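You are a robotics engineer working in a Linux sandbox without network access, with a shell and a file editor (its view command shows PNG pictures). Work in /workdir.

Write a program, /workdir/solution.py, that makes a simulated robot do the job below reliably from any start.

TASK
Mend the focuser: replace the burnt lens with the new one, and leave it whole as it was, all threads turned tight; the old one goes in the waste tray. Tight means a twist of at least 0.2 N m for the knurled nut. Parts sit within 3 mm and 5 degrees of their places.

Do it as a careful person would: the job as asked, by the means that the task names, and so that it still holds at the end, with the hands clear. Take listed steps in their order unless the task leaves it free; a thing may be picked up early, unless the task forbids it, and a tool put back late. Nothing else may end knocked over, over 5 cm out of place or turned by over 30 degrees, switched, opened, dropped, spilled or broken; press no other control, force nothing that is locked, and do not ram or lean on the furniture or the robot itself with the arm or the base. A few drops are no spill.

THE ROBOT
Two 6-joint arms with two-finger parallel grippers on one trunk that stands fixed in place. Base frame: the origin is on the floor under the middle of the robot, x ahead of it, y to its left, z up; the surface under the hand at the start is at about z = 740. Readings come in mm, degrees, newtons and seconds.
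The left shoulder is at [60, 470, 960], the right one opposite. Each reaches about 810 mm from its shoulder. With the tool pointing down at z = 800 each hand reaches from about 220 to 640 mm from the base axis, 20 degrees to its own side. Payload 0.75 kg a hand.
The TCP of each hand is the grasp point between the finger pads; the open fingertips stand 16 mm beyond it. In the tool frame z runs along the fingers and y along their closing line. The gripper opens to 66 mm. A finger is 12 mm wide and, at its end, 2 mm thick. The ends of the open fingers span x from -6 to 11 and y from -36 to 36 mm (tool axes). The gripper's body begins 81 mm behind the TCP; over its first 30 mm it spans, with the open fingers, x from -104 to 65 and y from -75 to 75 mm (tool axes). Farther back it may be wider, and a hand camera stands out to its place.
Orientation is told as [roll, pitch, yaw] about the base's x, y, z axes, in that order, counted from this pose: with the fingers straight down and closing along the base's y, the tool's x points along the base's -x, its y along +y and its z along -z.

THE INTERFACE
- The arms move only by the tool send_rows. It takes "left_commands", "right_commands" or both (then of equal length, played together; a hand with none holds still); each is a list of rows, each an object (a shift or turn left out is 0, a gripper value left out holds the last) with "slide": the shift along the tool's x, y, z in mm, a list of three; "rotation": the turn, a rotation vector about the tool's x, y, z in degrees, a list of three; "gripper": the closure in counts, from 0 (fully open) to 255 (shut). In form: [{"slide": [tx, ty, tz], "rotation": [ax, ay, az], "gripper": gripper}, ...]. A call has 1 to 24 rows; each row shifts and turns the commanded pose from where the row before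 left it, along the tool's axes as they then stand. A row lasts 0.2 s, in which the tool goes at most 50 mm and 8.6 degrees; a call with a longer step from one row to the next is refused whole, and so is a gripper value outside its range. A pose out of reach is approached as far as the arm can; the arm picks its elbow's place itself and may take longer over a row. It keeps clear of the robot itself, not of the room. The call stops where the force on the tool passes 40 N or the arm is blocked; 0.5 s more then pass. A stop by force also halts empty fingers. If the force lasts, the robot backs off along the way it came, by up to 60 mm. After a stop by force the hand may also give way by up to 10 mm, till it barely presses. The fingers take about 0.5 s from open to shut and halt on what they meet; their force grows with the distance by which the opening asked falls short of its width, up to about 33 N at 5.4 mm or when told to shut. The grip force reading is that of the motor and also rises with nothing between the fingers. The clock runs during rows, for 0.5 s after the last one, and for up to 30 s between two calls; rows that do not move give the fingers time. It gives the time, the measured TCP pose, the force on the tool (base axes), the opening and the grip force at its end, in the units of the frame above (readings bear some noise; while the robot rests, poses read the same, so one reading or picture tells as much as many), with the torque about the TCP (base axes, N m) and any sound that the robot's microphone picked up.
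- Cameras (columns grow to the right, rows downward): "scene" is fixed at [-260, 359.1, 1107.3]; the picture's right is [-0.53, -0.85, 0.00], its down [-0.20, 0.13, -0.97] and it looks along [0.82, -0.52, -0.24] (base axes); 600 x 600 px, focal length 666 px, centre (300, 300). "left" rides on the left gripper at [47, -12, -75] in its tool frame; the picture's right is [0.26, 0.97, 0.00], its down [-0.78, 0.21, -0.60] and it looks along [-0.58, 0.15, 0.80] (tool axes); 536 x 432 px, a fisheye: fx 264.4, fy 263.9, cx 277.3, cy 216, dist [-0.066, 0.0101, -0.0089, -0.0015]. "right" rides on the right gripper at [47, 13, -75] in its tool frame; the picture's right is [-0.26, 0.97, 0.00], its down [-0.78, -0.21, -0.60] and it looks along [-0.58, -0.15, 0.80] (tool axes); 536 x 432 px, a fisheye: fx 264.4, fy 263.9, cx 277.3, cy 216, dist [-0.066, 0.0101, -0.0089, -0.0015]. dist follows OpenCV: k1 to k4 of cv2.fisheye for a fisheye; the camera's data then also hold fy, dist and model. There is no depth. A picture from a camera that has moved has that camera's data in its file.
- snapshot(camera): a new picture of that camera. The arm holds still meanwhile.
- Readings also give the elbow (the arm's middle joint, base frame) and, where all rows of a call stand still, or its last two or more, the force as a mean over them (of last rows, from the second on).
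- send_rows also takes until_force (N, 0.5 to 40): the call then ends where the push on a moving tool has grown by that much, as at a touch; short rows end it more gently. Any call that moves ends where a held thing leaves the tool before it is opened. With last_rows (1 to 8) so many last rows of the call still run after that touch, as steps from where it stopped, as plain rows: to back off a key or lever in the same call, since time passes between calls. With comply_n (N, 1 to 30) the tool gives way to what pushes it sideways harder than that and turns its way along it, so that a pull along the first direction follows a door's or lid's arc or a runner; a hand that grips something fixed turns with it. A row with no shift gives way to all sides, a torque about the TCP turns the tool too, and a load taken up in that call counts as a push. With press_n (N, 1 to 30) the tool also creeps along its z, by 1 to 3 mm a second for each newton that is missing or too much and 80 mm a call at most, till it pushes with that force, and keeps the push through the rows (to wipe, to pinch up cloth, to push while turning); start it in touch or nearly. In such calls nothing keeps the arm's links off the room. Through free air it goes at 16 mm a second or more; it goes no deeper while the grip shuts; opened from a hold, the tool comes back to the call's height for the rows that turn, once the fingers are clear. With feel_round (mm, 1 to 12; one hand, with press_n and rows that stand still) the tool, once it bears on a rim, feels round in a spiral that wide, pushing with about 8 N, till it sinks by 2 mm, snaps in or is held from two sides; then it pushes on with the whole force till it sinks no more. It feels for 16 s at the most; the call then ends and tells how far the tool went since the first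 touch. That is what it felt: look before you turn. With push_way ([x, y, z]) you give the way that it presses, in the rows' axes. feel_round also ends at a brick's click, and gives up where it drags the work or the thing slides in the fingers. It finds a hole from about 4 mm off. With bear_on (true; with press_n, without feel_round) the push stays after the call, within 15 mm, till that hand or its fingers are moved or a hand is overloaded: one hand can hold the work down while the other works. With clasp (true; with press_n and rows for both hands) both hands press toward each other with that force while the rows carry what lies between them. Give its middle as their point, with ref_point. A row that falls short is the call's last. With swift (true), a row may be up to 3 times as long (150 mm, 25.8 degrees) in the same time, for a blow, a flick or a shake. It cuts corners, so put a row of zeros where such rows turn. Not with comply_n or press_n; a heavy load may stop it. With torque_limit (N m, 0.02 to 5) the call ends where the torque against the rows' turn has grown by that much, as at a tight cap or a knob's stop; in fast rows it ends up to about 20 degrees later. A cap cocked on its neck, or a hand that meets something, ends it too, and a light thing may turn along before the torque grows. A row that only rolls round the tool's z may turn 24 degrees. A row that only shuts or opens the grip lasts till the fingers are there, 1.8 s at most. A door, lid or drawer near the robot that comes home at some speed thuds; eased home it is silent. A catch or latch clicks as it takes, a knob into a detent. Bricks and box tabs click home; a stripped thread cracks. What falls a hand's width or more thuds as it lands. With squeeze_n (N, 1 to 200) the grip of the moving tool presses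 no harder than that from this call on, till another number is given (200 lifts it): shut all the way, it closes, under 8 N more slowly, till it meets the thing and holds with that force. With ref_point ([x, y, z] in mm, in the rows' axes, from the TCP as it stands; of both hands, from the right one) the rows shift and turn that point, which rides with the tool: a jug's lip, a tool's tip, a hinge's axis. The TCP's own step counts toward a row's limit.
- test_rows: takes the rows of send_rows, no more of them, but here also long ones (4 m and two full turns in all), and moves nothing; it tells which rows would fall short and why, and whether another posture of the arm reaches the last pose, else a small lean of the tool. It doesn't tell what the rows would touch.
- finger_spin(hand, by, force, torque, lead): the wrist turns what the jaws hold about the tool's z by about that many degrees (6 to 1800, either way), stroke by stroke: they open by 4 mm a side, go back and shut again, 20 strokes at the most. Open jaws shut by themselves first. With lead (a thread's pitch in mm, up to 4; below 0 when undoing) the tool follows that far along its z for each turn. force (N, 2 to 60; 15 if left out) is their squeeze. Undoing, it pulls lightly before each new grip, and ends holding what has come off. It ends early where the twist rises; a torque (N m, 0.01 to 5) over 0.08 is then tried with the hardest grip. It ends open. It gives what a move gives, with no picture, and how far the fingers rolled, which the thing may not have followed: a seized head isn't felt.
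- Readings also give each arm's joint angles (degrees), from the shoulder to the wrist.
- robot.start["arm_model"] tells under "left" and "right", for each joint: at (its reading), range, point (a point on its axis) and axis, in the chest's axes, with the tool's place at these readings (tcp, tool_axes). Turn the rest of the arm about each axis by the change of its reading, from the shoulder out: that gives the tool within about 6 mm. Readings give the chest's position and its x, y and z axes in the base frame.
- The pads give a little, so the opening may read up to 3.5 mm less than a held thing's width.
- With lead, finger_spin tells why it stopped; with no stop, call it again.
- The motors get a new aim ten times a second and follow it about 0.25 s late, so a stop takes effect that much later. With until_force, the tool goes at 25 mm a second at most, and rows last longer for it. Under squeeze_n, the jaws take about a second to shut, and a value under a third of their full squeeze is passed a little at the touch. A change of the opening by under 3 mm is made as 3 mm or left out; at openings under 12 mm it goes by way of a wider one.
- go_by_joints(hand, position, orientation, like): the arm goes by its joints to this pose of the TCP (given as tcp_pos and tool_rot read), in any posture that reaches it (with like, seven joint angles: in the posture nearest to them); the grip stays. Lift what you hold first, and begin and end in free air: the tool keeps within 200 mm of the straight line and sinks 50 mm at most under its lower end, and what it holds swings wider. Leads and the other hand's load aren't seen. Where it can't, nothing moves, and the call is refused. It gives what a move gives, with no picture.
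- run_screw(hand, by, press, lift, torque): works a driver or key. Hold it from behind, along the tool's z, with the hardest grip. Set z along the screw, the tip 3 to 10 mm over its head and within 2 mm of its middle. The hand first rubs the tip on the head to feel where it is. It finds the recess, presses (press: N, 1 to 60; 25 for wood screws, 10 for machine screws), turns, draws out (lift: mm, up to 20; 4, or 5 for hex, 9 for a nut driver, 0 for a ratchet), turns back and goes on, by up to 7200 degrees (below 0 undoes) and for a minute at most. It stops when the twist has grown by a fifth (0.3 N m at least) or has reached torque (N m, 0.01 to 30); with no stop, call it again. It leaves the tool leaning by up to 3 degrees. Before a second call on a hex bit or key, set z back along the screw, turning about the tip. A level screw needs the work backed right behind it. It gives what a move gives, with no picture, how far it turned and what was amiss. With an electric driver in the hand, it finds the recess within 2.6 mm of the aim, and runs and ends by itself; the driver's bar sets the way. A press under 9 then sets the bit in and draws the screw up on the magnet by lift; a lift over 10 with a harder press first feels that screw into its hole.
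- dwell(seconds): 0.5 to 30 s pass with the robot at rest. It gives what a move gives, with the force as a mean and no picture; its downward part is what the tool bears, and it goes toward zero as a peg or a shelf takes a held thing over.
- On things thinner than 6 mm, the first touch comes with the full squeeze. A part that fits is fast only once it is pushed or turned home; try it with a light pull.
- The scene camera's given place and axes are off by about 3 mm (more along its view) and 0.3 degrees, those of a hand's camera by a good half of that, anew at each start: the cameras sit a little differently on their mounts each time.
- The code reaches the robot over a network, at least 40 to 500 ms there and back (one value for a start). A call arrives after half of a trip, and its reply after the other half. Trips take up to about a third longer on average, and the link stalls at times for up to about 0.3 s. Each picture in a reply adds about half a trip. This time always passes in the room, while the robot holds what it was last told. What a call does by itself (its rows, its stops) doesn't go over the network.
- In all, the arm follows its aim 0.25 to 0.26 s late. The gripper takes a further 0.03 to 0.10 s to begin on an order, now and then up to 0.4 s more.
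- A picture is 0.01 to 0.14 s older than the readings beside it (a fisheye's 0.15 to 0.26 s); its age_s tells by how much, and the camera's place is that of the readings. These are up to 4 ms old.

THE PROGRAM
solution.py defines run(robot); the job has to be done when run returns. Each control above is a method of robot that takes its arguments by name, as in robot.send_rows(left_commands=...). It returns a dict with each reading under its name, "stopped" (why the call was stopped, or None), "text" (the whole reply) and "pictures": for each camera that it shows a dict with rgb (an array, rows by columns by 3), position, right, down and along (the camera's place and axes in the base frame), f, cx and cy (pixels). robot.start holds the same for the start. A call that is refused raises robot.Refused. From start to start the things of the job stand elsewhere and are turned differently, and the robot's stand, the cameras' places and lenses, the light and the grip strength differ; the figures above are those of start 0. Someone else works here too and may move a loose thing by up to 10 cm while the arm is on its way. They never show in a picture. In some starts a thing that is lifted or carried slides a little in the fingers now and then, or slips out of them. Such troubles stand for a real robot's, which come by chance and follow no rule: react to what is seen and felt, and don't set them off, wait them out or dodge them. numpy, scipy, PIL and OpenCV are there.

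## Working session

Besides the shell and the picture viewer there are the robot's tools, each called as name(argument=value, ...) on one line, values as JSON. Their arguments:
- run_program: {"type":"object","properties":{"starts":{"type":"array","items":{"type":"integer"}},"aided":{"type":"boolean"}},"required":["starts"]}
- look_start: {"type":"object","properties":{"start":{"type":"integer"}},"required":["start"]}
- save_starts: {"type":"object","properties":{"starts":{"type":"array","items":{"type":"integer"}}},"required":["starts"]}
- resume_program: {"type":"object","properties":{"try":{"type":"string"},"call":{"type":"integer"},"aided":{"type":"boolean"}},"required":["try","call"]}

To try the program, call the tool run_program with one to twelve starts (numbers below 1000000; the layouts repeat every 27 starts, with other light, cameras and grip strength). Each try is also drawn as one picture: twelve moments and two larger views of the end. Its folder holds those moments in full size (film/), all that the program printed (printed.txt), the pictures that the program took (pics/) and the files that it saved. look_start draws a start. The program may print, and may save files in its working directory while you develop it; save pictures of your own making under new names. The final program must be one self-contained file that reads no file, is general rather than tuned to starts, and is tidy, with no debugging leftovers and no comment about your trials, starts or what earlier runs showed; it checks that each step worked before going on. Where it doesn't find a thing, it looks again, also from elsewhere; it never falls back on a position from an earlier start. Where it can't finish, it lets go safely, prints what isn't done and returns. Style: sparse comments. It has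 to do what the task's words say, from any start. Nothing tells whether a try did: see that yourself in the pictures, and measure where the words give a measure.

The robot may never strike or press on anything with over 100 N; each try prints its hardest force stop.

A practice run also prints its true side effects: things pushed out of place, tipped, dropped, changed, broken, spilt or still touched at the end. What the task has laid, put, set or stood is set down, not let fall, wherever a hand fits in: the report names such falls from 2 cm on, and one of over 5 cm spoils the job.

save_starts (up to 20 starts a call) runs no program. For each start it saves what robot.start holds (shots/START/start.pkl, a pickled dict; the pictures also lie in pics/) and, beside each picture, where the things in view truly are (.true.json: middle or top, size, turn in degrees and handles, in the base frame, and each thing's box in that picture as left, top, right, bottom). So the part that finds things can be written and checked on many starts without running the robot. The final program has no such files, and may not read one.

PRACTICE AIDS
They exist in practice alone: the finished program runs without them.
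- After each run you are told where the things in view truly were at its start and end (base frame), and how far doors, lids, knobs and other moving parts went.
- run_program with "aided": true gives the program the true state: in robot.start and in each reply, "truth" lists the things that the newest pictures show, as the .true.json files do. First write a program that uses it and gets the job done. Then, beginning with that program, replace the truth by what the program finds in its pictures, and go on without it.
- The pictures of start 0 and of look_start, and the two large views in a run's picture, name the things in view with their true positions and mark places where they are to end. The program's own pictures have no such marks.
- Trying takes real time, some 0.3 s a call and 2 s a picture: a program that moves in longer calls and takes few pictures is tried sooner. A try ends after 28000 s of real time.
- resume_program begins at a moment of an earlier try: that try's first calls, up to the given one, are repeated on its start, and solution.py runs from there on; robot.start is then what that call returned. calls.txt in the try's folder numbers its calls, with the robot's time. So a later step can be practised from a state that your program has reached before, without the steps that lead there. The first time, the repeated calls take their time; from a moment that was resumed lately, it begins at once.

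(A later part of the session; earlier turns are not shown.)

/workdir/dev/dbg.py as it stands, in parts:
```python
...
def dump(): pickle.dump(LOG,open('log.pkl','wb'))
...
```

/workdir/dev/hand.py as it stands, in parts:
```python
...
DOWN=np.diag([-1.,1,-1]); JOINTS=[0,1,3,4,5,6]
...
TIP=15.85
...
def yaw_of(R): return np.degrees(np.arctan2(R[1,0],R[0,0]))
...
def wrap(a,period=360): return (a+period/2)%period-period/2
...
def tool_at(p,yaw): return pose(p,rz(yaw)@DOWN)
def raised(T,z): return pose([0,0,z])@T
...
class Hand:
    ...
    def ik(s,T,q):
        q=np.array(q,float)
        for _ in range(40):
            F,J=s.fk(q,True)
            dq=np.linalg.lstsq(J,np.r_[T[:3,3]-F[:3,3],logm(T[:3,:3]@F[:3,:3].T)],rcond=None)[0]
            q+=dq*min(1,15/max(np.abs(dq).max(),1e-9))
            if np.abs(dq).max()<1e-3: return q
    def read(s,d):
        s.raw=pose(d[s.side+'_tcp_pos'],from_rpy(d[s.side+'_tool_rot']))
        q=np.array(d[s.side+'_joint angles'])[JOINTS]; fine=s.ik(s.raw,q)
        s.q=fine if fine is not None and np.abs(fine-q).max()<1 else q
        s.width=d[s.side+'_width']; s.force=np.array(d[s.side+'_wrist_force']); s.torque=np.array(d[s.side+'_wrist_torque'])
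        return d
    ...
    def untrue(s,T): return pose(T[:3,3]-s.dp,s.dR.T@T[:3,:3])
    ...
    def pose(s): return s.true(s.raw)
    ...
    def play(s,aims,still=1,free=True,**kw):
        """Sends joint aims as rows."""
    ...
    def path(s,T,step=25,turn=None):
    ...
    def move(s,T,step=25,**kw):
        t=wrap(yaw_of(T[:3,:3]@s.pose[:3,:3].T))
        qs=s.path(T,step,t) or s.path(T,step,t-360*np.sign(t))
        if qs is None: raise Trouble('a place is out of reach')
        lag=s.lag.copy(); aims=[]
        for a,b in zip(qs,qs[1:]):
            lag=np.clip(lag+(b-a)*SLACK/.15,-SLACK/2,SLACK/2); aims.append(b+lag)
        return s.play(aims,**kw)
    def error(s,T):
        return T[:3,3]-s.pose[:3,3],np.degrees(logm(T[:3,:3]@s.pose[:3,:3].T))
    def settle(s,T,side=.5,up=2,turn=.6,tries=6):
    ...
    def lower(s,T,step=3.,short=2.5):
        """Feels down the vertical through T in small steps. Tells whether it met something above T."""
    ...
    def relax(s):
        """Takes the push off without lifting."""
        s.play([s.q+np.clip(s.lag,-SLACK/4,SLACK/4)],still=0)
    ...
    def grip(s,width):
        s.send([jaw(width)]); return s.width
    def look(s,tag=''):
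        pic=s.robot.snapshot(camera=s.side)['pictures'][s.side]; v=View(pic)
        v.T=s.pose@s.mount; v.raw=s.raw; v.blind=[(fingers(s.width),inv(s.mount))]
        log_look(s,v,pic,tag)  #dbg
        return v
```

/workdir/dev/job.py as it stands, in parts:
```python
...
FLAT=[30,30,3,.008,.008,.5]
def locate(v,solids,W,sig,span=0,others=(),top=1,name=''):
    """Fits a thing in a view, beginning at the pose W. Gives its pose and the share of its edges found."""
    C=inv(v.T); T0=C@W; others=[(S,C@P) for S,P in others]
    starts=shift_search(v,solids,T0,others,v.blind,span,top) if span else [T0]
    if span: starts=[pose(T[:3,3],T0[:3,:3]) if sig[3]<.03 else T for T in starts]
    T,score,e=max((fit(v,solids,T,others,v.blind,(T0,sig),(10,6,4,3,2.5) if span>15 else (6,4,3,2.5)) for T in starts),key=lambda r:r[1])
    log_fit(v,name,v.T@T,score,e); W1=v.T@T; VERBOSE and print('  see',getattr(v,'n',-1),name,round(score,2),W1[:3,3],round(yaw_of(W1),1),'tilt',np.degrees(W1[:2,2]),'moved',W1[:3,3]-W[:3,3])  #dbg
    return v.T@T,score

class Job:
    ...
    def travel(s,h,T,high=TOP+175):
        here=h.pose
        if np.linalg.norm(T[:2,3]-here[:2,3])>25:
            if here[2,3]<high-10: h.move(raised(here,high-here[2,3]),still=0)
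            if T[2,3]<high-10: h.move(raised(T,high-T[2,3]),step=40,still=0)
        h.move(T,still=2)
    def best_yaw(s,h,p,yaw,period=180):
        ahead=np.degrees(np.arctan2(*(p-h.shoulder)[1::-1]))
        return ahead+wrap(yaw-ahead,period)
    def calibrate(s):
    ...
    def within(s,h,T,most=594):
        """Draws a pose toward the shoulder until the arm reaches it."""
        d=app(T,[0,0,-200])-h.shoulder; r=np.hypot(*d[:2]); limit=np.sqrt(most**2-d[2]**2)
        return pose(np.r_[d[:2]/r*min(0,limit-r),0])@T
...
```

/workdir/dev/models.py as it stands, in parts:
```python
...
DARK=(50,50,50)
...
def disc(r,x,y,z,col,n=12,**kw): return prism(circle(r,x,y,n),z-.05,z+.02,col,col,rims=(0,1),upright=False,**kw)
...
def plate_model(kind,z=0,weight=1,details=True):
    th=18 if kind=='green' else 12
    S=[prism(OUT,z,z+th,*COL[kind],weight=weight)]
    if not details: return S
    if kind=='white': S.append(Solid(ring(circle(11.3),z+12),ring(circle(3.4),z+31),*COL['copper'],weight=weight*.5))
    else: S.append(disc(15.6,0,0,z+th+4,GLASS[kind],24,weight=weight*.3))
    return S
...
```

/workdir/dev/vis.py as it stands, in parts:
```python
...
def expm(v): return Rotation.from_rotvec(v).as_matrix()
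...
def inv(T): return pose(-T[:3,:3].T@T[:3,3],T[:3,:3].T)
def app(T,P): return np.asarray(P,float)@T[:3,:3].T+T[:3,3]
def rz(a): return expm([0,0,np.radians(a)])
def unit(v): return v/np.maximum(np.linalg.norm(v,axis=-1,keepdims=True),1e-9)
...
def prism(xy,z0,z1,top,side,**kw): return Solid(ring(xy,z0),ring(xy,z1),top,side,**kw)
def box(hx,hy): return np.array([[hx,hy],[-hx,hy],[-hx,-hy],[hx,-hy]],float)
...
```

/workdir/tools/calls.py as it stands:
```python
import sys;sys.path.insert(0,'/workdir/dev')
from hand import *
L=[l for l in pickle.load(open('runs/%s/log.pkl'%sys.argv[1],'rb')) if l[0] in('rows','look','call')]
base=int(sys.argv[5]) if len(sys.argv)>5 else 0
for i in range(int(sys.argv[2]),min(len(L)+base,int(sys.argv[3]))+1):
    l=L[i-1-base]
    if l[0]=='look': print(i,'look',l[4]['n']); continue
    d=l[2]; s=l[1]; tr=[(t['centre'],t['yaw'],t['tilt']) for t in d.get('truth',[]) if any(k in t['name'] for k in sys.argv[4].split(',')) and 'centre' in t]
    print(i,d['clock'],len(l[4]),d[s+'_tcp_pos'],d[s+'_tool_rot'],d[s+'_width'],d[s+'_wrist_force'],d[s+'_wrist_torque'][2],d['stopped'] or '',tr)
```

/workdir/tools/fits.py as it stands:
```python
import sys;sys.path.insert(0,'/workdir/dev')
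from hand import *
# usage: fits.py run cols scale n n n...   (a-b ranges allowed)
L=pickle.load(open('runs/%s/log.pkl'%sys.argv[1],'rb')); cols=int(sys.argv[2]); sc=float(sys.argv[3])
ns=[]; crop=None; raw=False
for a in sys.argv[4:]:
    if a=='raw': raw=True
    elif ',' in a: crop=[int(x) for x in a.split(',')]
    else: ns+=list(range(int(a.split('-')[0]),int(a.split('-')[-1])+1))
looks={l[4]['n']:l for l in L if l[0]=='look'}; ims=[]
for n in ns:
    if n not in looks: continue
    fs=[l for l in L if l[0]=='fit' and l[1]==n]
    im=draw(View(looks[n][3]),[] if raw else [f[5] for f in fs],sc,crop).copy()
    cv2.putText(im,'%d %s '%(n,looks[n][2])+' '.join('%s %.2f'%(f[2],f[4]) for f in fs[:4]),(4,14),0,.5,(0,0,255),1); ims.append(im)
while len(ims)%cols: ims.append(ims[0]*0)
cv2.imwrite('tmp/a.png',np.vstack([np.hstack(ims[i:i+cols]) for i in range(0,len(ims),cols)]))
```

View /workdir/tmp/a.png

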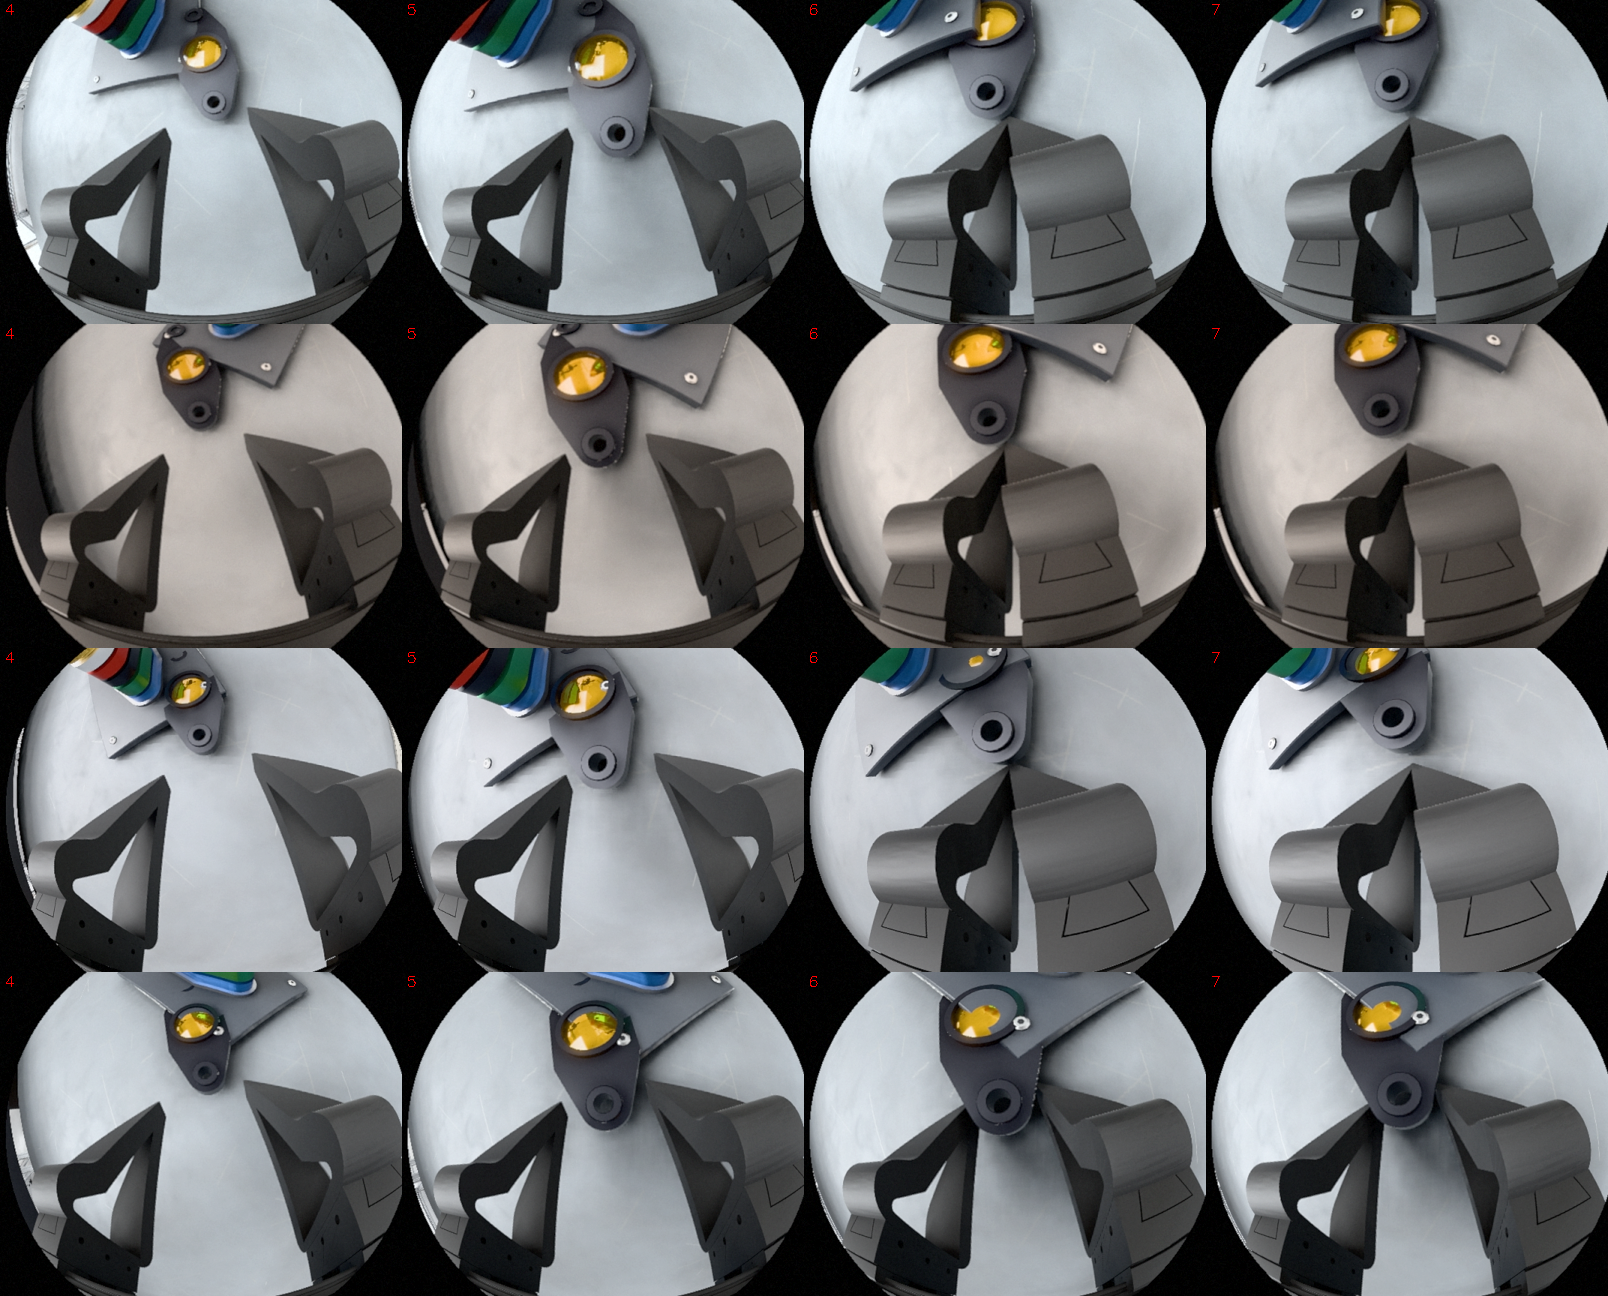

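```bash
cd /workdir; sed -i "s/any(k in t\['name'\] for k in sys.argv\[4\].split(','))/any(t['name'].startswith(k) for k in sys.argv[4].split(','))/" tools/calls.py; python3 tools/calls.py 015_start15 16 28 lens,serv; python3 tools/calls.py 015_start9 18 30 lens,serv;  python3 tools/calls.py 015_start25 20 32 lens,serv
```

```text
16 look 5
17 34.6 2 [577.9, -403.5, 771.7] [1.3, 32.3, -73.9] 44.0 [3.6, 0.5, 2.1] 0.04  [([496.0, -287.0, 797.0], -86.0, 0), ([566.0, -350.0, 751.0], -76.0, 6)]
18 35.6 2 [579.4, -404.0, 770.5] [1.7, 32.1, -74.0] 44.0 [1.8, -0.3, 1.6] 0.1  [([496.0, -287.0, 797.0], -86.0, 0), ([566.0, -350.0, 751.0], -76.0, 6)]
19 36.6 2 [578.2, -404.7, 766.5] [1.4, 32.3, -74.1] 44.0 [-4.6, -0.2, 2.1] 0.03  [([496.0, -287.0, 797.0], -86.0, 0), ([565.0, -351.0, 751.0], -77.0, 5)]
20 37.6 2 [577.5, -404.6, 761.5] [0.9, 32.4, -74.4] 44.0 [-10.0, 1.0, 2.5] 0.06  [([495.0, -287.0, 797.0], -86.0, 0), ([565.0, -351.0, 751.0], -79.0, 5)]
21 38.6 2 [577.4, -404.6, 758.4] [0.9, 32.5, -74.3] 43.7 [-9.1, -0.6, 4.3] 0.09  [([495.0, -287.0, 797.0], -86.0, 0), ([565.0, -352.0, 751.0], -81.0, 5)]
22 39.6 2 [578.4, -404.7, 758.1] [1.8, 32.6, -73.3] 43.0 [-14.6, -0.6, 8.7] 0.09  [([495.0, -287.0, 797.0], -86.0, 0), ([564.0, -353.0, 751.0], -82.0, 6)]
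23 40.4 1 [578.4, -404.8, 758.1] [1.8, 32.6, -73.2] 43.2 [-6.9, -1.1, 5.6] -0.07  [([495.0, -287.0, 797.0], -86.0, 0), ([564.0, -353.0, 751.0], -83.0, 5)]
24 41.5 1 [581.2, -406.5, 758.4] [2.4, 32.4, -73.1] 0.0 [5.4, -0.5, 0.0] 0.08  [([480.0, -270.0, 803.0], -81.0, 5), ([560.0, -332.0, 748.0], -86.0, 0)]
25 look 6
26 42.9 3 [580.5, -411.1, 760.3] [2.1, 32.7, -73.3] 0.0 [-6.8, 0.2, 0.3] -0.17  [([480.0, -270.0, 803.0], -81.0, 5), ([560.0, -332.0, 748.0], -86.0, 0)]
27 look 7
28 43.8 1 [580.2, -411.2, 760.3] [2.1, 32.7, -73.1] 0.0 [-0.3, -0.3, -0.5] -0.13  [([480.0, -270.0, 803.0], -81.0, 5), ([560.0, -332.0, 748.0], -86.0, 0)]
18 36.2 2 [381.8, -157.5, 767.8] [1.3, 28.8, -93.2] 44.1 [0.0, -0.4, 1.6] 0.09  [([468.0, -44.0, 799.0], -138.0, 2), ([385.0, -101.0, 752.0], -96.0, 6)]
19 37.2 2 [382.6, -157.9, 765.8] [1.4, 28.9, -93.2] 44.1 [-0.2, -0.1, 2.2] 0.13  [([469.0, -44.0, 799.0], -138.0, 2), ([386.0, -101.0, 751.0], -96.0, 6)]
20 38.2 2 [382.3, -158.3, 763.1] [1.3, 28.8, -93.3] 44.1 [-1.7, -0.3, 2.4] 0.12  [([468.0, -42.0, 797.0], -138.0, 0), ([386.0, -101.0, 751.0], -96.0, 5)]
21 39.2 2 [382.0, -159.1, 759.8] [1.1, 28.6, -93.5] 44.1 [-1.8, -2.8, 2.4] 0.1  [([468.0, -42.0, 797.0], -138.0, 0), ([386.0, -101.0, 751.0], -96.0, 5)]
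22 40.2 2 [381.8, -159.6, 756.2] [1.0, 28.6, -93.7] 44.1 [-2.1, -0.9, 3.1] 0.11  [([468.0, -42.0, 797.0], -138.0, 0), ([386.0, -101.0, 751.0], -96.0, 5)]
23 41.3 2 [381.6, -159.4, 754.2] [1.0, 28.6, -93.6] 44.4 [-4.3, -5.3, 6.1] 0.15  [([468.0, -42.0, 797.0], -138.0, 0), ([386.0, -101.0, 751.0], -96.0, 5)]
24 42.3 2 [381.7, -159.3, 754.2] [0.9, 28.6, -93.7] 44.4 [-6.3, -6.6, 8.6] 0.08  [([468.0, -42.0, 797.0], -138.0, 0), ([386.0, -101.0, 751.0], -96.0, 5)]
25 43.1 1 [381.9, -158.2, 754.7] [1.1, 28.9, -93.4] 44.1 [-3.1, -2.4, 2.4] 0.05  [([468.0, -43.0, 797.0], -138.0, 0), ([386.0, -101.0, 751.0], -96.0, 5)]
26 44.6 1 [381.8, -157.2, 754.7] [1.4, 29.1, -93.5] 0.0 [-0.9, -0.4, 0.8] 0.04  [([481.0, -30.0, 800.0], -139.0, 3), ([393.0, -87.0, 751.0], -101.0, 6)]
27 look 6
28 46.0 3 [384.0, -163.1, 754.3] [1.2, 29.0, -93.8] 0.0 [3.5, 5.4, -2.1] -0.07  [([481.0, -30.0, 800.0], -139.0, 2), ([393.0, -87.0, 751.0], -101.0, 6)]
29 look 7
30 47.0 1 [383.5, -163.8, 753.9] [1.1, 28.8, -93.7] 0.0 [1.2, 1.3, -2.2] 0.01  [([481.0, -30.0, 800.0], -139.0, 2), ([393.0, -87.0, 751.0], -101.0, 6)]
20 39.2 2 [489.3, -223.4, 768.6] [0.0, 27.3, -69.2] 43.9 [1.7, 1.3, 2.1] 0.09  [([408.0, -119.0, 799.0], -63.0, 3), ([470.0, -163.0, 753.0], -74.0, 6)]
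21 40.2 2 [488.8, -223.7, 764.6] [-0.2, 27.3, -69.4] 43.9 [0.1, 0.1, 1.6] 0.08  [([408.0, -119.0, 799.0], -63.0, 3), ([470.0, -163.0, 753.0], -74.0, 6)]
22 41.3 2 [488.2, -223.7, 761.2] [-0.1, 27.3, -69.3] 43.9 [1.2, 0.0, 2.3] 0.1  [([408.0, -119.0, 799.0], -63.0, 3), ([470.0, -163.0, 753.0], -74.0, 6)]
23 42.3 2 [488.1, -224.0, 757.6] [-0.3, 27.3, -69.5] 43.9 [-0.1, 0.2, 2.1] 0.11  [([408.0, -119.0, 799.0], -63.0, 3), ([470.0, -163.0, 753.0], -74.0, 6)]
24 43.4 2 [488.8, -223.4, 755.0] [0.3, 27.4, -69.0] 43.9 [0.7, 0.1, 1.7] 0.1  [([408.0, -119.0, 799.0], -63.0, 3), ([470.0, -163.0, 753.0], -74.0, 6)]
25 44.5 2 [488.0, -223.3, 752.0] [0.1, 27.5, -69.1] 44.2 [-2.9, -1.2, 4.8] 0.05  [([408.0, -119.0, 799.0], -63.0, 3), ([470.0, -163.0, 753.0], -74.0, 6)]
26 45.5 2 [488.2, -223.3, 752.0] [0.1, 27.5, -69.1] 44.4 [-5.7, -2.4, 5.6] 0.04  [([408.0, -119.0, 799.0], -63.0, 3), ([470.0, -163.0, 753.0], -74.0, 6)]
27 46.4 1 [487.3, -223.5, 752.0] [-0.1, 27.6, -69.1] 43.9 [-4.3, -1.0, 1.5] -0.09  [([408.0, -119.0, 799.0], -63.0, 3), ([470.0, -163.0, 753.0], -74.0, 6)]
28 47.4 1 [489.9, -226.1, 751.6] [0.0, 27.6, -69.7] 0.0 [0.9, -3.7, 4.1] 0.08  [([405.0, -114.0, 800.0], -61.0, 3), ([471.0, -157.0, 753.0], -71.0, 8)]
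29 look 6
30 48.9 3 [490.7, -229.9, 752.0] [-0.1, 27.8, -69.7] 0.0 [2.8, 1.3, -0.7] -0.14  [([404.0, -114.0, 800.0], -61.0, 3), ([470.0, -156.0, 753.0], -70.0, 7)]
31 look 7
32 50.0 1 [489.6, -230.3, 751.9] [-0.3, 27.9, -69.5] 0.0 [1.0, 0.1, 0.6] -0.12  [([404.0, -114.0, 800.0], -61.0, 3), ([470.0, -156.0, 753.0], -70.0, 7)]
```

```bash
cd /workdir; python3 tools/fits.py 015_start21 2 3 raw 180,0,400,200 4-5; cp tmp/a.png tmp/b1.png;  python3 tools/fits.py 015_start15 2 3 raw 180,0,400,200 5-6; cp tmp/a.png tmp/b2.png; python3 tools/fits.py 015_start0 2 3 raw 180,0,400,200 4-5;python3 - <<'E'
import cv2,numpy as np
cv2.imwrite('/workdir/tmp/a.png',np.vstack([cv2.imread('/workdir/tmp/%s.png'%s) for s in ('b1','b2','a')]))
E
```

```text
(no output)
```

View /workdir/tmp/a.png

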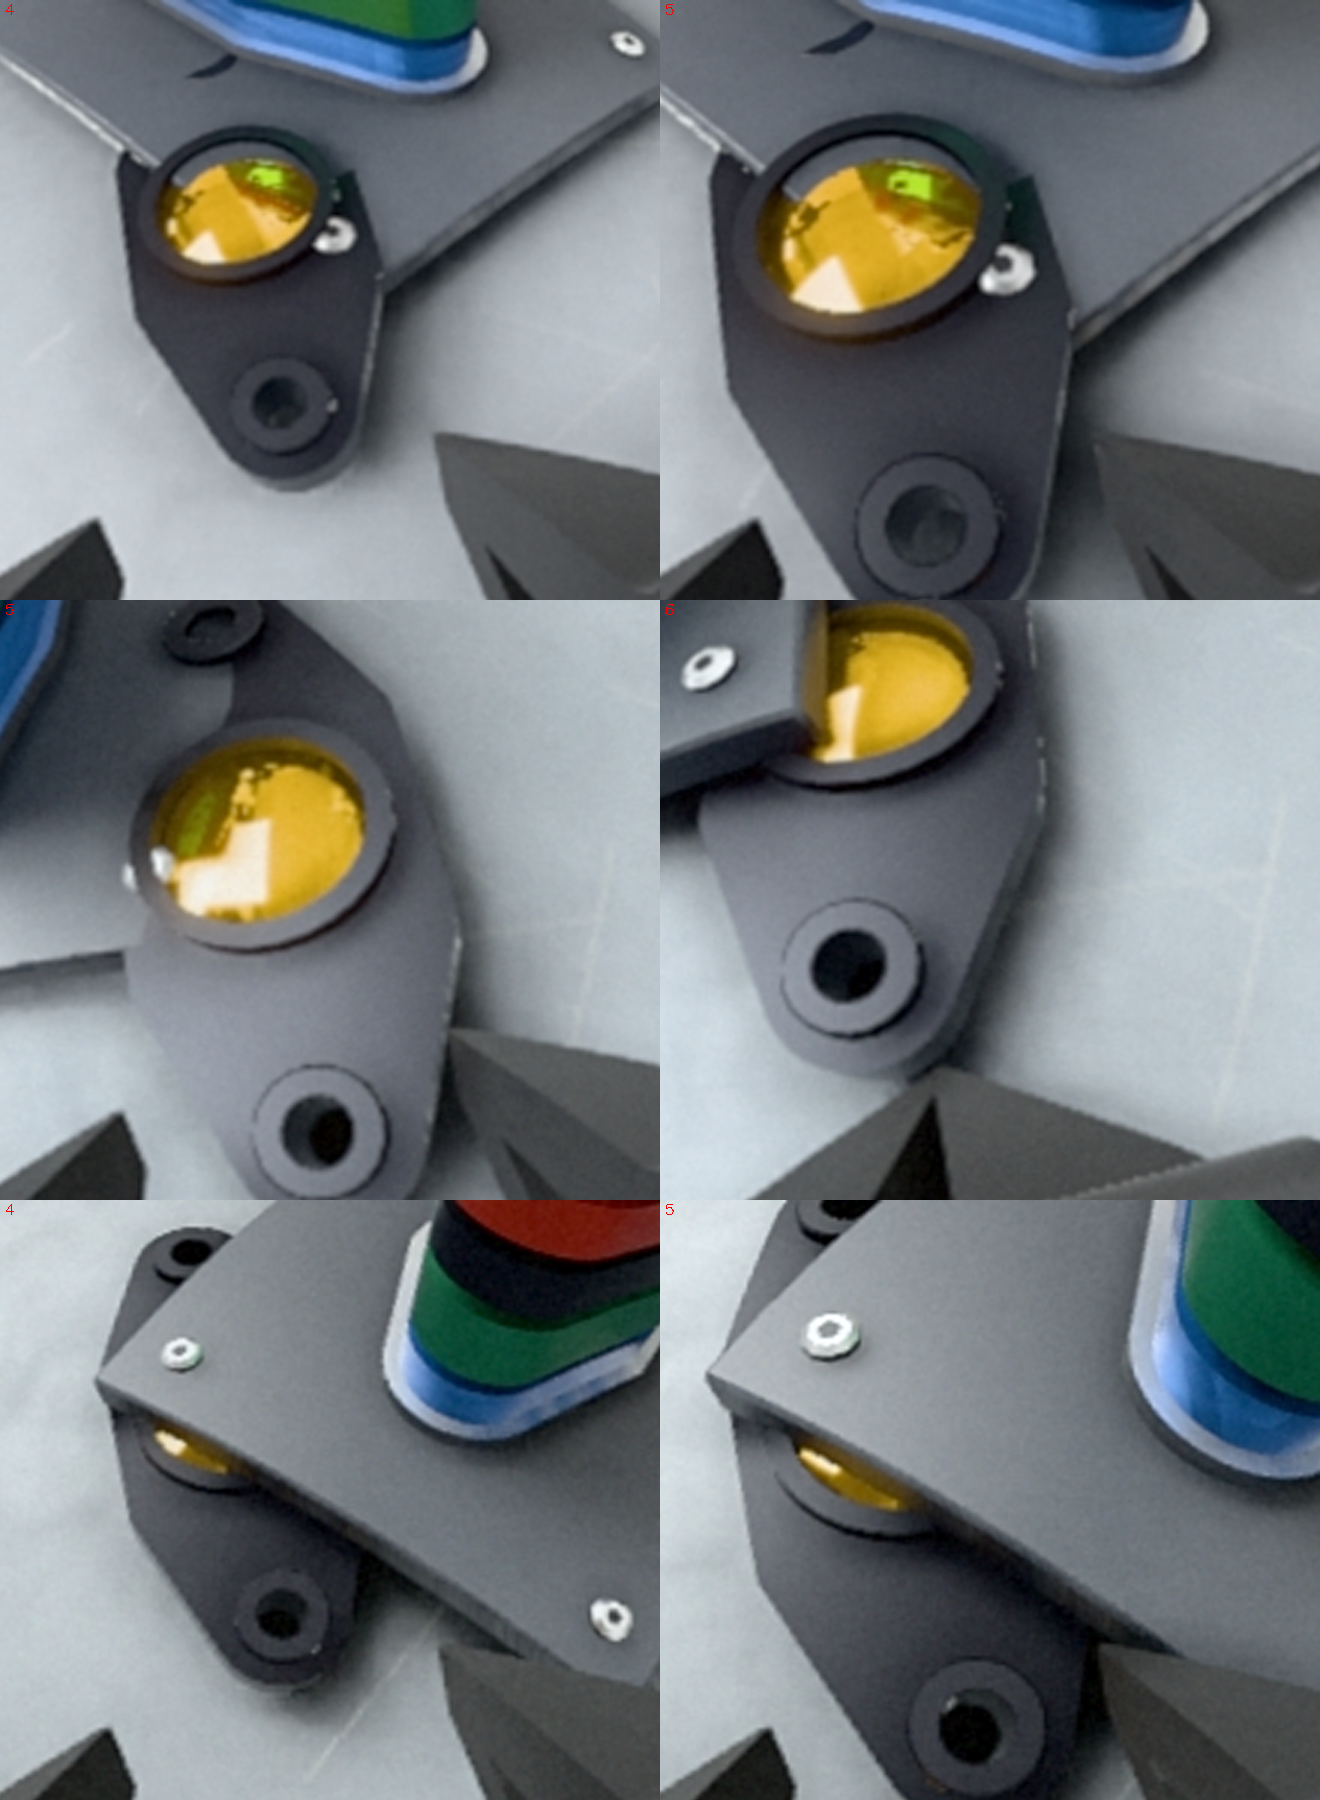

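```bash
cd /workdir; python3 - <<'E'
import re
s=open('dev/models.py').read()
s=s.replace("""    if not details: return S
""","""    if not details: return S
    if kind=='lens': S+=[disc(4.4,x,0,z+th+4,(15,15,18),weight=weight) for x in (-46,46)]
""")
open('dev/models.py','w').write(s)
s=open('dev/job.py').read()
s=s.replace("def locate(v,solids,W,sig,span=0,others=(),top=1,name=''):","def locate(v,solids,W,sig,span=0,others=(),top=1,name='',hidden=()):")
s=s.replace("others=[(S,C@P) for S,P in others]\n","others=[(S,C@P) for S,P in others]; blind=v.blind+[(S,C@P) for S,P in hidden]\n").replace("others,v.blind,","others,blind,")
open('dev/job.py','w').write(s)
E
cat > solution.py <<'E'
import sys;sys.path.insert(0,'/workdir/dev')
from job import *
def tr(name): return [t for t in LAST['d']['truth'] if t['name']==name and 'centre' in t]
def rel():
    S,L=tr('service stand'),tr('lens')
    if not S or not L: return S and S[0]['centre'],L and L[0]['centre']
    S,L=S[0],L[0]; W=pose(S['centre'],rz(S['yaw']))
    return 'stand',S['centre'],S['yaw'],S['tilt'],'lens',app(inv(W),L['centre'])[:2].round(),L['centre'][2],wrap(L['yaw']-S['yaw'],180),L['tilt']
def run(robot):
  try:
    j=Job(robot); h=j.right
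    T={t['name']:t for t in robot.start['truth']}
    c=T['service stand']['centre']; j.stand=pose([c[0],c[1],740],rz(T['service stand']['yaw']))
    j.left.move(tool_at([300,350,1030],0))
    j.calibrate()
    off=(app(j.stand,[0,0,57])-c)*[1,1,0]
    L=(tr('lens') or [T['lens']])[0]; u=rz(L['yaw'])[:,0]; u=u*np.sign(u@(np.array(L['centre'])-c))
    W=pose(np.array(L['centre'])+off-[0,0,8],rz(np.degrees(np.arctan2(u[1],u[0]))))
    S=plate_model('lens'); hid=[([prism(box(87,62),0,18,DARK,DARK)],j.stand)]
    def grasp(W,lean=None):
        p=app(W,[46,0,12]); yaw=j.best_yaw(h,p,yaw_of(W)+90); u=unit(W[:3,0]*[1,1,0])
        for l in ([lean] if lean is not None else (0,10,20,30)):
            G=pose(p,expm(np.radians(8)*np.cross([0,0,1],u))@rz(yaw)@DOWN@expm([0,-np.radians(l),0]))@pose([-3,0,-TIP])
            if np.allclose(j.within(h,raised(G,60),580),raised(G,60)): break
        return G,l
    G,l=grasp(W); print('lean',l,G[:3,2])
    h.grip(32); j.travel(h,raised(G,50)@pose([-15,0,0])); W,sc=locate(h.look(),S,W,[8,8,3,.1,.1,.1],15,name='lens',hidden=hid); print(sc,W[:3,3],W[:2,2])
    G,l=grasp(W,l); h.move(raised(G,14),step=8,still=2); W,sc=locate(h.look(),S,W,[4,4,3,.1,.1,.1],8,name='lens',hidden=hid); print(sc,W[:3,3],W[:2,2])
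    G,l=grasp(W,l); h.settle(raised(G,10),side=1,up=4,turn=1)
    print('met',h.lower(raised(G,-14)),h.error(G)); print('grip',h.grip(0)); h.look(); print(*rel())
    P=h.pose; trim=h.lag.copy(); u=unit(W[:3,0]*[1,1,0])
    for d in (8,16,24,32,42,52,62,75,90):
        r=h.play([h.ik(h.untrue(pose(u*d)@P),h.q)+trim],still=1,free=False); h.look()
        print(d,h.pose[:3,3]-P[:3,3],h.force,h.width,*rel())
        if h.width<5 or r['stopped']: break
    h.relax(); h.grip(36); h.move(raised(h.pose,70),still=2); h.look()
  finally: dump()
E
cat > tools/out.sh <<'E'
#!/bin/bash
for d in /workdir/runs/$1_*; do echo "== $d"; tail -n ${2:-30} $d/printed.txt; done
E
chmod +x tools/out.sh
```

```text
(no output)
```

run_program(starts=[0,1,15,17,21], aided=true)

```text
start 0: the program ran to its end; ended at 66 s after 46 calls; force stops 0; side effects: none; picture: runs/016_start0/film.png
truly, at the start (base frame, mm): service stand middle [530.0, -252.0, 805.0], turned -89.0 degrees; collimator middle [528.0, -254.0, 774.0], turned -89.0 degrees; spacer block middle [529.0, -253.0, 793.0], turned -89.0 degrees; lens middle [492.0, -330.0, 752.0], turned -43.0 degrees; cover glass middle [531.0, -250.0, 828.0], turned -89.0 degrees; nozzle plate middle [532.0, -248.0, 852.0], turned -89.0 degrees; knurled nut middle [531.0, -202.0, 851.0], turned -89.0 degrees; knurled nut middle [533.0, -293.0, 859.0], turned -89.0 degrees; burnt lens middle [530.0, -251.0, 812.0], turned -89.0 degrees; waste tray top [397.0, 6.0, 744.0], turned 107.0 degrees; waste tray middle [397.0, 6.0, 755.0], turned 107.0 degrees; cylinder barrel middle [245.0, 290.0, 765.0], turned -81.0 degrees
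truly, at the end (base frame, mm): service stand middle [558.0, -287.0, 805.0], turned -68.0 degrees; collimator middle [557.0, -290.0, 774.0], turned -68.0 degrees; spacer block middle [557.0, -288.0, 793.0], turned -68.0 degrees; lens middle [550.0, -374.0, 752.0], turned -22.0 degrees; cover glass middle [558.0, -285.0, 828.0], turned -68.0 degrees; nozzle plate middle [558.0, -283.0, 852.0], turned -68.0 degrees; knurled nut middle [541.0, -240.0, 851.0], turned -68.0 degrees; knurled nut middle [576.0, -325.0, 859.0], turned -68.0 degrees; burnt lens middle [558.0, -287.0, 812.0], turned -68.0 degrees; waste tray top [397.0, 6.0, 744.0], turned 107.0 degrees; cylinder barrel middle [245.0, 290.0, 765.0], turned -81.0 degrees
calibrated [-1.77 -0.09  5.2   0.16  0.1 ] [   0.    526.76 -256.18  749.14] [-4.71  2.58] -90.34689505833681 13.2
lean 0 [-0.1   0.09 -0.99]
0.662698464151166 [ 492.82 -330.25  745.51] [-0.06 -0.04]
0.6099659991398817 [ 492.48 -329.93  744.64] [0.08 0.11]
met True (array([-2.9 , -0.27,  2.78]), array([-0.01,  0.66,  0.04]))
grip 21.6
stand [531.0, -251.0, 805.0] -89.0 5 lens [ 77. -38.] 751.0 47.0 8
8 [ 2.2  1.3 -0.1] [-11.3   1.5   8.4] 21.6 stand [532.0, -249.0, 805.0] -88.0 5 lens [ 78. -39.] 751.0 47.0 9
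16 [ 5.7  1.5 -0.2] [-11.2   4.4   5.7] 21.6 stand [534.0, -249.0, 805.0] -87.0 5 lens [ 77. -39.] 751.0 47.0 9
24 [11.   0.9 -0.1] [-11.1   6.8   7.3] 21.8 stand [536.0, -249.0, 805.0] -85.0 5 lens [ 77. -40.] 751.0 46.0 9
32 [16.5  0.  -0.5] [-10.5   8.5   4.8] 21.8 stand [538.0, -250.0, 805.0] -83.0 5 lens [ 77. -40.] 751.0 46.0 8
42 [24.7 -5.4 -0.3] [-9.5  8.5  8.3] 21.8 stand [541.0, -255.0, 805.0] -80.0 5 lens [ 77. -40.] 751.0 46.0 9
52 [ 32.  -10.5  -0.4] [-10.3   9.1   4.6] 21.8 stand [544.0, -260.0, 805.0] -78.0 5 lens [ 78. -39.] 751.0 46.0 8
62 [ 38.5 -15.9  -0.2] [-10.7  10.3   5.7] 21.8 stand [547.0, -266.0, 805.0] -76.0 5 lens [ 77. -39.] 751.0 46.0 9
75 [ 49.1 -27.8  -0.2] [-8.6  9.6  3.5] 21.6 stand [552.0, -278.0, 805.0] -72.0 5 lens [ 77. -40.] 751.0 45.0 9
90 [ 60.3 -37.4  -0.1] [-11.5   9.3   4.2] 21.6 stand [557.0, -289.0, 805.0] -69.0 5 lens [ 78. -40.] 751.0 46.0 9

start 1: the program ran to its end; ended at 49 s after 45 calls; force stops 0; side effects: none; picture: runs/016_start1/film.png
truly, at the start (base frame, mm): service stand middle [525.0, -254.0, 807.0], turned -55.0 degrees; collimator middle [529.0, -253.0, 776.0], turned -55.0 degrees; spacer block middle [527.0, -253.0, 795.0], turned -55.0 degrees; lens middle [585.0, -302.0, 748.0], turned -68.0 degrees; cover glass middle [522.0, -254.0, 830.0], turned -55.0 degrees; nozzle plate middle [519.0, -255.0, 853.0], turned -55.0 degrees; knurled nut middle [492.0, -217.0, 854.0], turned -55.0 degrees; knurled nut middle [544.0, -293.0, 859.0], turned -55.0 degrees; burnt lens middle [524.0, -254.0, 814.0], turned -55.0 degrees; waste tray top [410.0, -64.0, 744.0], turned -178.0 degrees; waste tray middle [410.0, -64.0, 755.0], turned -178.0 degrees; cylinder barrel middle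 [245.0, 240.0, 765.0], turned -81.0 degrees
truly, at the end (base frame, mm): service stand middle [516.0, -279.0, 803.0], turned -72.0 degrees; collimator middle [520.0, -278.0, 773.0], turned -72.0 degrees; spacer block middle [517.0, -279.0, 792.0], turned -72.0 degrees; lens middle [614.0, -360.0, 748.0], turned -71.0 degrees; cover glass middle [513.0, -280.0, 826.0], turned -72.0 degrees; nozzle plate middle [510.0, -281.0, 850.0], turned -72.0 degrees; knurled nut middle [495.0, -238.0, 853.0], turned -72.0 degrees; knurled nut middle [524.0, -325.0, 853.0], turned -72.0 degrees; burnt lens middle [515.0, -279.0, 810.0], turned -72.0 degrees; waste tray top [410.0, -64.0, 744.0], turned -178.0 degrees; cylinder barrel middle [245.0, 240.0, 765.0], turned -81.0 degrees; leaflet middle [771.0, -39.0, 873.0], turned -87.0 degrees; waste tray middle [410.0, -64.0, 755.0], turned -178.0 degrees
calibrated [-0.3  -1.5   1.27 -0.04  0.04] [  -0.    532.78 -251.97  751.35] [ 2.03 -7.81] -55.27922100941567 3.0
lean 0 [-0.05  0.13 -0.99]
0.8585374003103876 [ 586.58 -301.53  739.25] [-0.09 -0.08]
0.5990414183677777 [ 585.51 -302.34  738.5 ] [-0.04  0.  ]
met True (array([-1.24,  0.08,  1.27]), array([ 0.1 ,  0.35, -0.12]))
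grip 21.6
stand [525.0, -254.0, 807.0] -55.0 8 lens [73. 22.] 748.0 -14.0 0
8 [0.  0.  0.1] [-12.7   0.3   5.8] 21.6 stand [525.0, -254.0, 807.0] -55.0 8 lens [73. 22.] 748.0 -14.0 0
16 [ 0.4 -0.1 -0.1] [-16.3   2.5   7.4] 21.6 stand [525.0, -254.0, 807.0] -55.0 8 lens [73. 22.] 748.0 -14.0 0
24 [ 0.8  0.  -0.3] [-18.3   4.6   7.4] 21.6 stand [525.0, -254.0, 807.0] -56.0 8 lens [73. 24.] 748.0 -13.0 0
32 [ 5.1 -5.3 -0.2] [-15.7   6.3   5.6] 21.6 stand [524.0, -257.0, 806.0] -58.0 8 lens [77. 29.] 748.0 -10.0 0
42 [  9.7 -14.8  -0.1] [-16.    6.3   6.1] 21.6 stand [522.0, -262.0, 805.0] -61.0 7 lens [83. 38.] 748.0 -8.0 0
52 [ 12.7 -19.3  -0.4] [-15.3   7.6   5.2] 21.6 stand [521.0, -265.0, 805.0] -63.0 7 lens [84. 44.] 748.0 -6.0 0
62 [ 15.2 -22.5  -0.5] [-18.9   9.7   6.4] 21.6 stand [521.0, -266.0, 805.0] -64.0 7 lens [86. 45.] 748.0 -5.0 0
75 [ 22.1 -37.3  -0.2] [-14.6   8.8   8. ] 21.6 stand [521.0, -270.0, 805.0] -67.0 6 lens [96. 50.] 748.0 -2.0 0
90 [ 29.6 -58.6  -0.3] [-15.5   8.5   4.9] 21.3 stand [516.0, -279.0, 803.0] -72.0 8 lens [107.  68.] 748.0 1.0 0

start 15: the program ran to its end; ended at 39 s after 27 calls; force stops 1, the hardest at 40 N; side effects: none; picture: runs/016_start15/film.png
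truly, at the start (base frame, mm): service stand middle [496.0, -287.0, 797.0], turned -86.0 degrees; collimator middle [497.0, -287.0, 766.0], turned -86.0 degrees; spacer block middle [496.0, -287.0, 785.0], turned -86.0 degrees; lens middle [566.0, -350.0, 751.0], turned -75.0 degrees; cover glass middle [496.0, -287.0, 820.0], turned -86.0 degrees; nozzle plate middle [496.0, -287.0, 844.0], turned -86.0 degrees; knurled nut middle [492.0, -241.0, 847.0], turned -86.0 degrees; knurled nut middle [499.0, -333.0, 847.0], turned -86.0 degrees; burnt lens middle [496.0, -287.0, 804.0], turned -86.0 degrees; waste tray top [569.0, 13.0, 744.0], turned -95.0 degrees; cylinder barrel middle [345.0, 240.0, 765.0], turned -81.0 degrees; waste tray middle [569.0, 13.0, 755.0], turned -95.0 degrees
truly, at the end (base frame, mm): service stand middle [477.0, -284.0, 801.0], turned -69.0 degrees; collimator middle [479.0, -283.0, 770.0], turned -69.0 degrees; spacer block middle [478.0, -284.0, 789.0], turned -69.0 degrees; lens middle [569.0, -328.0, 753.0], turned -76.0 degrees; cover glass middle [475.0, -285.0, 824.0], turned -69.0 degrees; nozzle plate middle [473.0, -286.0, 847.0], turned -69.0 degrees; knurled nut middle [457.0, -243.0, 851.0], turned -69.0 degrees; knurled nut middle [490.0, -329.0, 851.0], turned -69.0 degrees; burnt lens middle [477.0, -284.0, 808.0], turned -69.0 degrees; waste tray top [569.0, 13.0, 744.0], turned -95.0 degrees; cylinder barrel middle [345.0, 240.0, 765.0], turned -81.0 degrees; leaflet middle [842.0, -161.0, 873.0], turned -71.0 degrees; waste tray middle [569.0, 13.0, 755.0], turned -95.0 degrees
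calibrated [-2.64  0.47 -0.16 -0.1   0.06] [   0.    494.23 -286.65  740.43] [-0.04 -0.05] -85.51430143481032 8.8
calibrated [-2.6   0.52 -0.13 -0.1   0.06] [  -0.41  494.07 -286.51  740.  ] [-0. -0.] -85.48411933272504 8.8
lean 0 [-0.04  0.13 -0.99]
0.8721991565637541 [ 569.64 -351.07  742.1 ] [-0.12 -0.  ]
0.7357643497473122 [ 572.8  -350.46  740.23] [-0.26 -0.06]
met True (array([-0.79, -0.65, -7.37]), array([-0.32,  0.36, -0.28]))
grip 22.6
stand [484.0, -289.0, 800.0] -79.0 3 lens [68. 69.] 752.0 6.0 7
   ! 22 ['stopped in row 1 (right hand): the held thing left the tool; the commanded pose is now the measured one']
8 [ 0.6 -5.4  1.8] [-1.6 -0.8  0.1] 0.0 stand [482.0, -287.0, 798.0] -73.0 2 lens [70. 66.] 752.0 3.0 6
   ! 25 ['stopped in row 1 (right hand): the force on the tool passed its limit at 40 N (the readings are from after the stop); the commanded pose is now the measured one']

start 17: the program ran to its end; ended at 38 s after 25 calls; force stops 0; side effects: none; picture: runs/016_start17/film.png
truly, at the start (base frame, mm): service stand middle [517.0, -183.0, 797.0], turned -23.0 degrees; collimator middle [517.0, -183.0, 766.0], turned -23.0 degrees; spacer block middle [517.0, -183.0, 785.0], turned -23.0 degrees; lens middle [607.0, -190.0, 750.0], turned -68.0 degrees; cover glass middle [516.0, -183.0, 820.0], turned -23.0 degrees; nozzle plate middle [516.0, -183.0, 844.0], turned -23.0 degrees; knurled nut middle [474.0, -165.0, 847.0], turned -23.0 degrees; knurled nut middle [559.0, -201.0, 847.0], turned -23.0 degrees; burnt lens middle [516.0, -183.0, 804.0], turned -23.0 degrees; waste tray top [510.0, 180.0, 744.0], turned -90.0 degrees; cylinder barrel middle [245.0, 240.0, 765.0], turned -81.0 degrees; waste tray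 middle [510.0, 180.0, 755.0], turned -90.0 degrees
truly, at the end (base frame, mm): service stand middle [513.0, -184.0, 797.0], turned -23.0 degrees; collimator middle [513.0, -184.0, 766.0], turned -23.0 degrees; spacer block middle [513.0, -184.0, 785.0], turned -23.0 degrees; lens middle [606.0, -189.0, 751.0], turned -69.0 degrees; cover glass middle [513.0, -184.0, 820.0], turned -23.0 degrees; nozzle plate middle [513.0, -184.0, 844.0], turned -23.0 degrees; knurled nut middle [470.0, -166.0, 847.0], turned -23.0 degrees; knurled nut middle [555.0, -202.0, 847.0], turned -23.0 degrees; burnt lens middle [513.0, -184.0, 804.0], turned -23.0 degrees; waste tray top [510.0, 180.0, 744.0], turned -90.0 degrees; leaflet middle [831.0, -129.0, 873.0], turned -84.0 degrees; cylinder barrel middle [245.0, 240.0, 765.0], turned -81.0 degrees; waste tray middle [510.0, 180.0, 755.0], turned -90.0 degrees
calibrated [-2.58  0.56  2.71 -0.02  0.05] [   0.    513.46 -180.75  741.37] [0.35 0.63] -23.654947596464524 21.8
calibrated [-2.94 -0.03  2.28 -0.02  0.05] [  -1.54  515.64 -182.12  740.  ] [0. 0.] -24.06871322988681 22.7
lean 20 [ 0.27  0.25 -0.93]
0.7757510840613758 [ 611.2  -190.77  744.63] [-0.09 -0.04]
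0.7902513464084773 [ 611.58 -191.95  744.71] [-0.08 -0.03]
met True (array([ -1.19,  -0.43, -13.67]), array([-0.43,  0.2 , -0.06]))
grip 0.0
stand [515.0, -184.0, 797.0] -23.0 0 lens [87. 30.] 750.0 -46.0 5
8 [ 0.3 -1.3 -0.8] [2.4 4.1 8.8] 0.0 stand [515.0, -184.0, 797.0] -23.0 0 lens [87. 30.] 750.0 -46.0 5

start 21: the program ran to its end; ended at 53 s after 45 calls; force stops 0; side effects: none; picture: runs/016_start21/film.png
truly, at the start (base frame, mm): service stand middle [535.0, -231.0, 800.0], turned -74.0 degrees; collimator middle [533.0, -231.0, 769.0], turned -74.0 degrees; spacer block middle [534.0, -231.0, 788.0], turned -74.0 degrees; lens middle [495.0, -298.0, 754.0], turned -104.0 degrees; cover glass middle [536.0, -230.0, 823.0], turned -74.0 degrees; nozzle plate middle [538.0, -230.0, 846.0], turned -74.0 degrees; knurled nut middle [525.0, -186.0, 850.0], turned -74.0 degrees; knurled nut middle [551.0, -274.0, 850.0], turned -74.0 degrees; burnt lens middle [535.0, -230.0, 807.0], turned -74.0 degrees; waste tray top [505.0, -17.0, 744.0], turned 167.0 degrees; waste tray middle [505.0, -17.0, 755.0], turned 167.0 degrees; cylinder barrel middle [295.0, 240.0, 765.0], turned -81.0 degrees; leaflet middle [770.0, -58.0, 873.0], turned -93.0 degrees
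truly, at the end (base frame, mm): service stand middle [515.0, -296.0, 800.0], turned -76.0 degrees; collimator middle [513.0, -296.0, 769.0], turned -76.0 degrees; spacer block middle [514.0, -296.0, 788.0], turned -76.0 degrees; lens middle [473.0, -364.0, 755.0], turned -104.0 degrees; cover glass middle [516.0, -296.0, 823.0], turned -76.0 degrees; nozzle plate middle [518.0, -295.0, 847.0], turned -76.0 degrees; knurled nut middle [507.0, -251.0, 850.0], turned -76.0 degrees; burnt lens middle [515.0, -296.0, 807.0], turned -76.0 degrees; waste tray top [505.0, -17.0, 744.0], turned 167.0 degrees; cylinder barrel middle [295.0, 240.0, 765.0], turned -81.0 degrees; waste tray middle [505.0, -17.0, 755.0], turned 167.0 degrees
calibrated [-1.31  0.18  0.66  0.04  0.12] [   0.    532.06 -231.75  743.22] [-0.85  3.02] -74.18339476338714 4.3
lean 0 [ 0.03  0.14 -0.99]
0.8940462006007291 [ 497.66 -299.39  747.3 ] [-0.1   0.03]
0.5997980681184355 [ 496.29 -300.15  746.8 ] [0.01 0.1 ]
met True (array([-0.14,  0.52,  3.78]), array([0.03, 0.06, 0.05]))
grip 22.1
stand [536.0, -231.0, 801.0] -75.0 3 lens [ 54. -56.] 752.0 -28.0 5
8 [-0.2 -0.6 -1.6] [6.1 3.5 4.7] 21.9 stand [536.0, -232.0, 802.0] -75.0 3 lens [ 53. -56.] 751.0 -28.0 4
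16 [-1.7 -1.  -3.2] [12.3 11.1  2.4] 21.9 stand [536.0, -233.0, 802.0] -76.0 3 lens [ 53. -56.] 750.0 -28.0 3
24 [-5.6 -7.9 -5.2] [10.6 10.5  3.6] 21.9 stand [532.0, -241.0, 803.0] -76.0 4 lens [ 52. -55.] 749.0 -28.0 2
32 [ -7.5 -14.3  -5.5] [ 9.2 11.9  3.5] 21.9 stand [529.0, -247.0, 803.0] -76.0 4 lens [ 52. -54.] 749.0 -28.0 2
42 [-10.7 -23.8  -5.4] [ 8.3 12.   3. ] 21.6 stand [525.0, -256.0, 803.0] -75.0 4 lens [ 52. -55.] 749.0 -29.0 2
52 [-14.  -33.4  -5.4] [ 8.3 11.7  5. ] 21.6 stand [522.0, -266.0, 803.0] -75.0 4 lens [ 51. -55.] 749.0 -29.0 2
62 [-16.4 -42.8  -5.5] [ 7.4 11.4  4.5] 21.6 stand [519.0, -275.0, 803.0] -75.0 4 lens [ 51. -55.] 749.0 -29.0 2
75 [-19.5 -55.7  -5.6] [ 8.  10.9  4.9] 21.9 stand [515.0, -288.0, 803.0] -75.0 4 lens [ 52. -54.] 749.0 -28.0 2
90 [-23.2 -69.6  -5.7] [ 5.8 11.8  1.2] 21.9 stand [512.0, -302.0, 803.0] -75.0 4 lens [ 51. -55.] 749.0 -28.0 2
```

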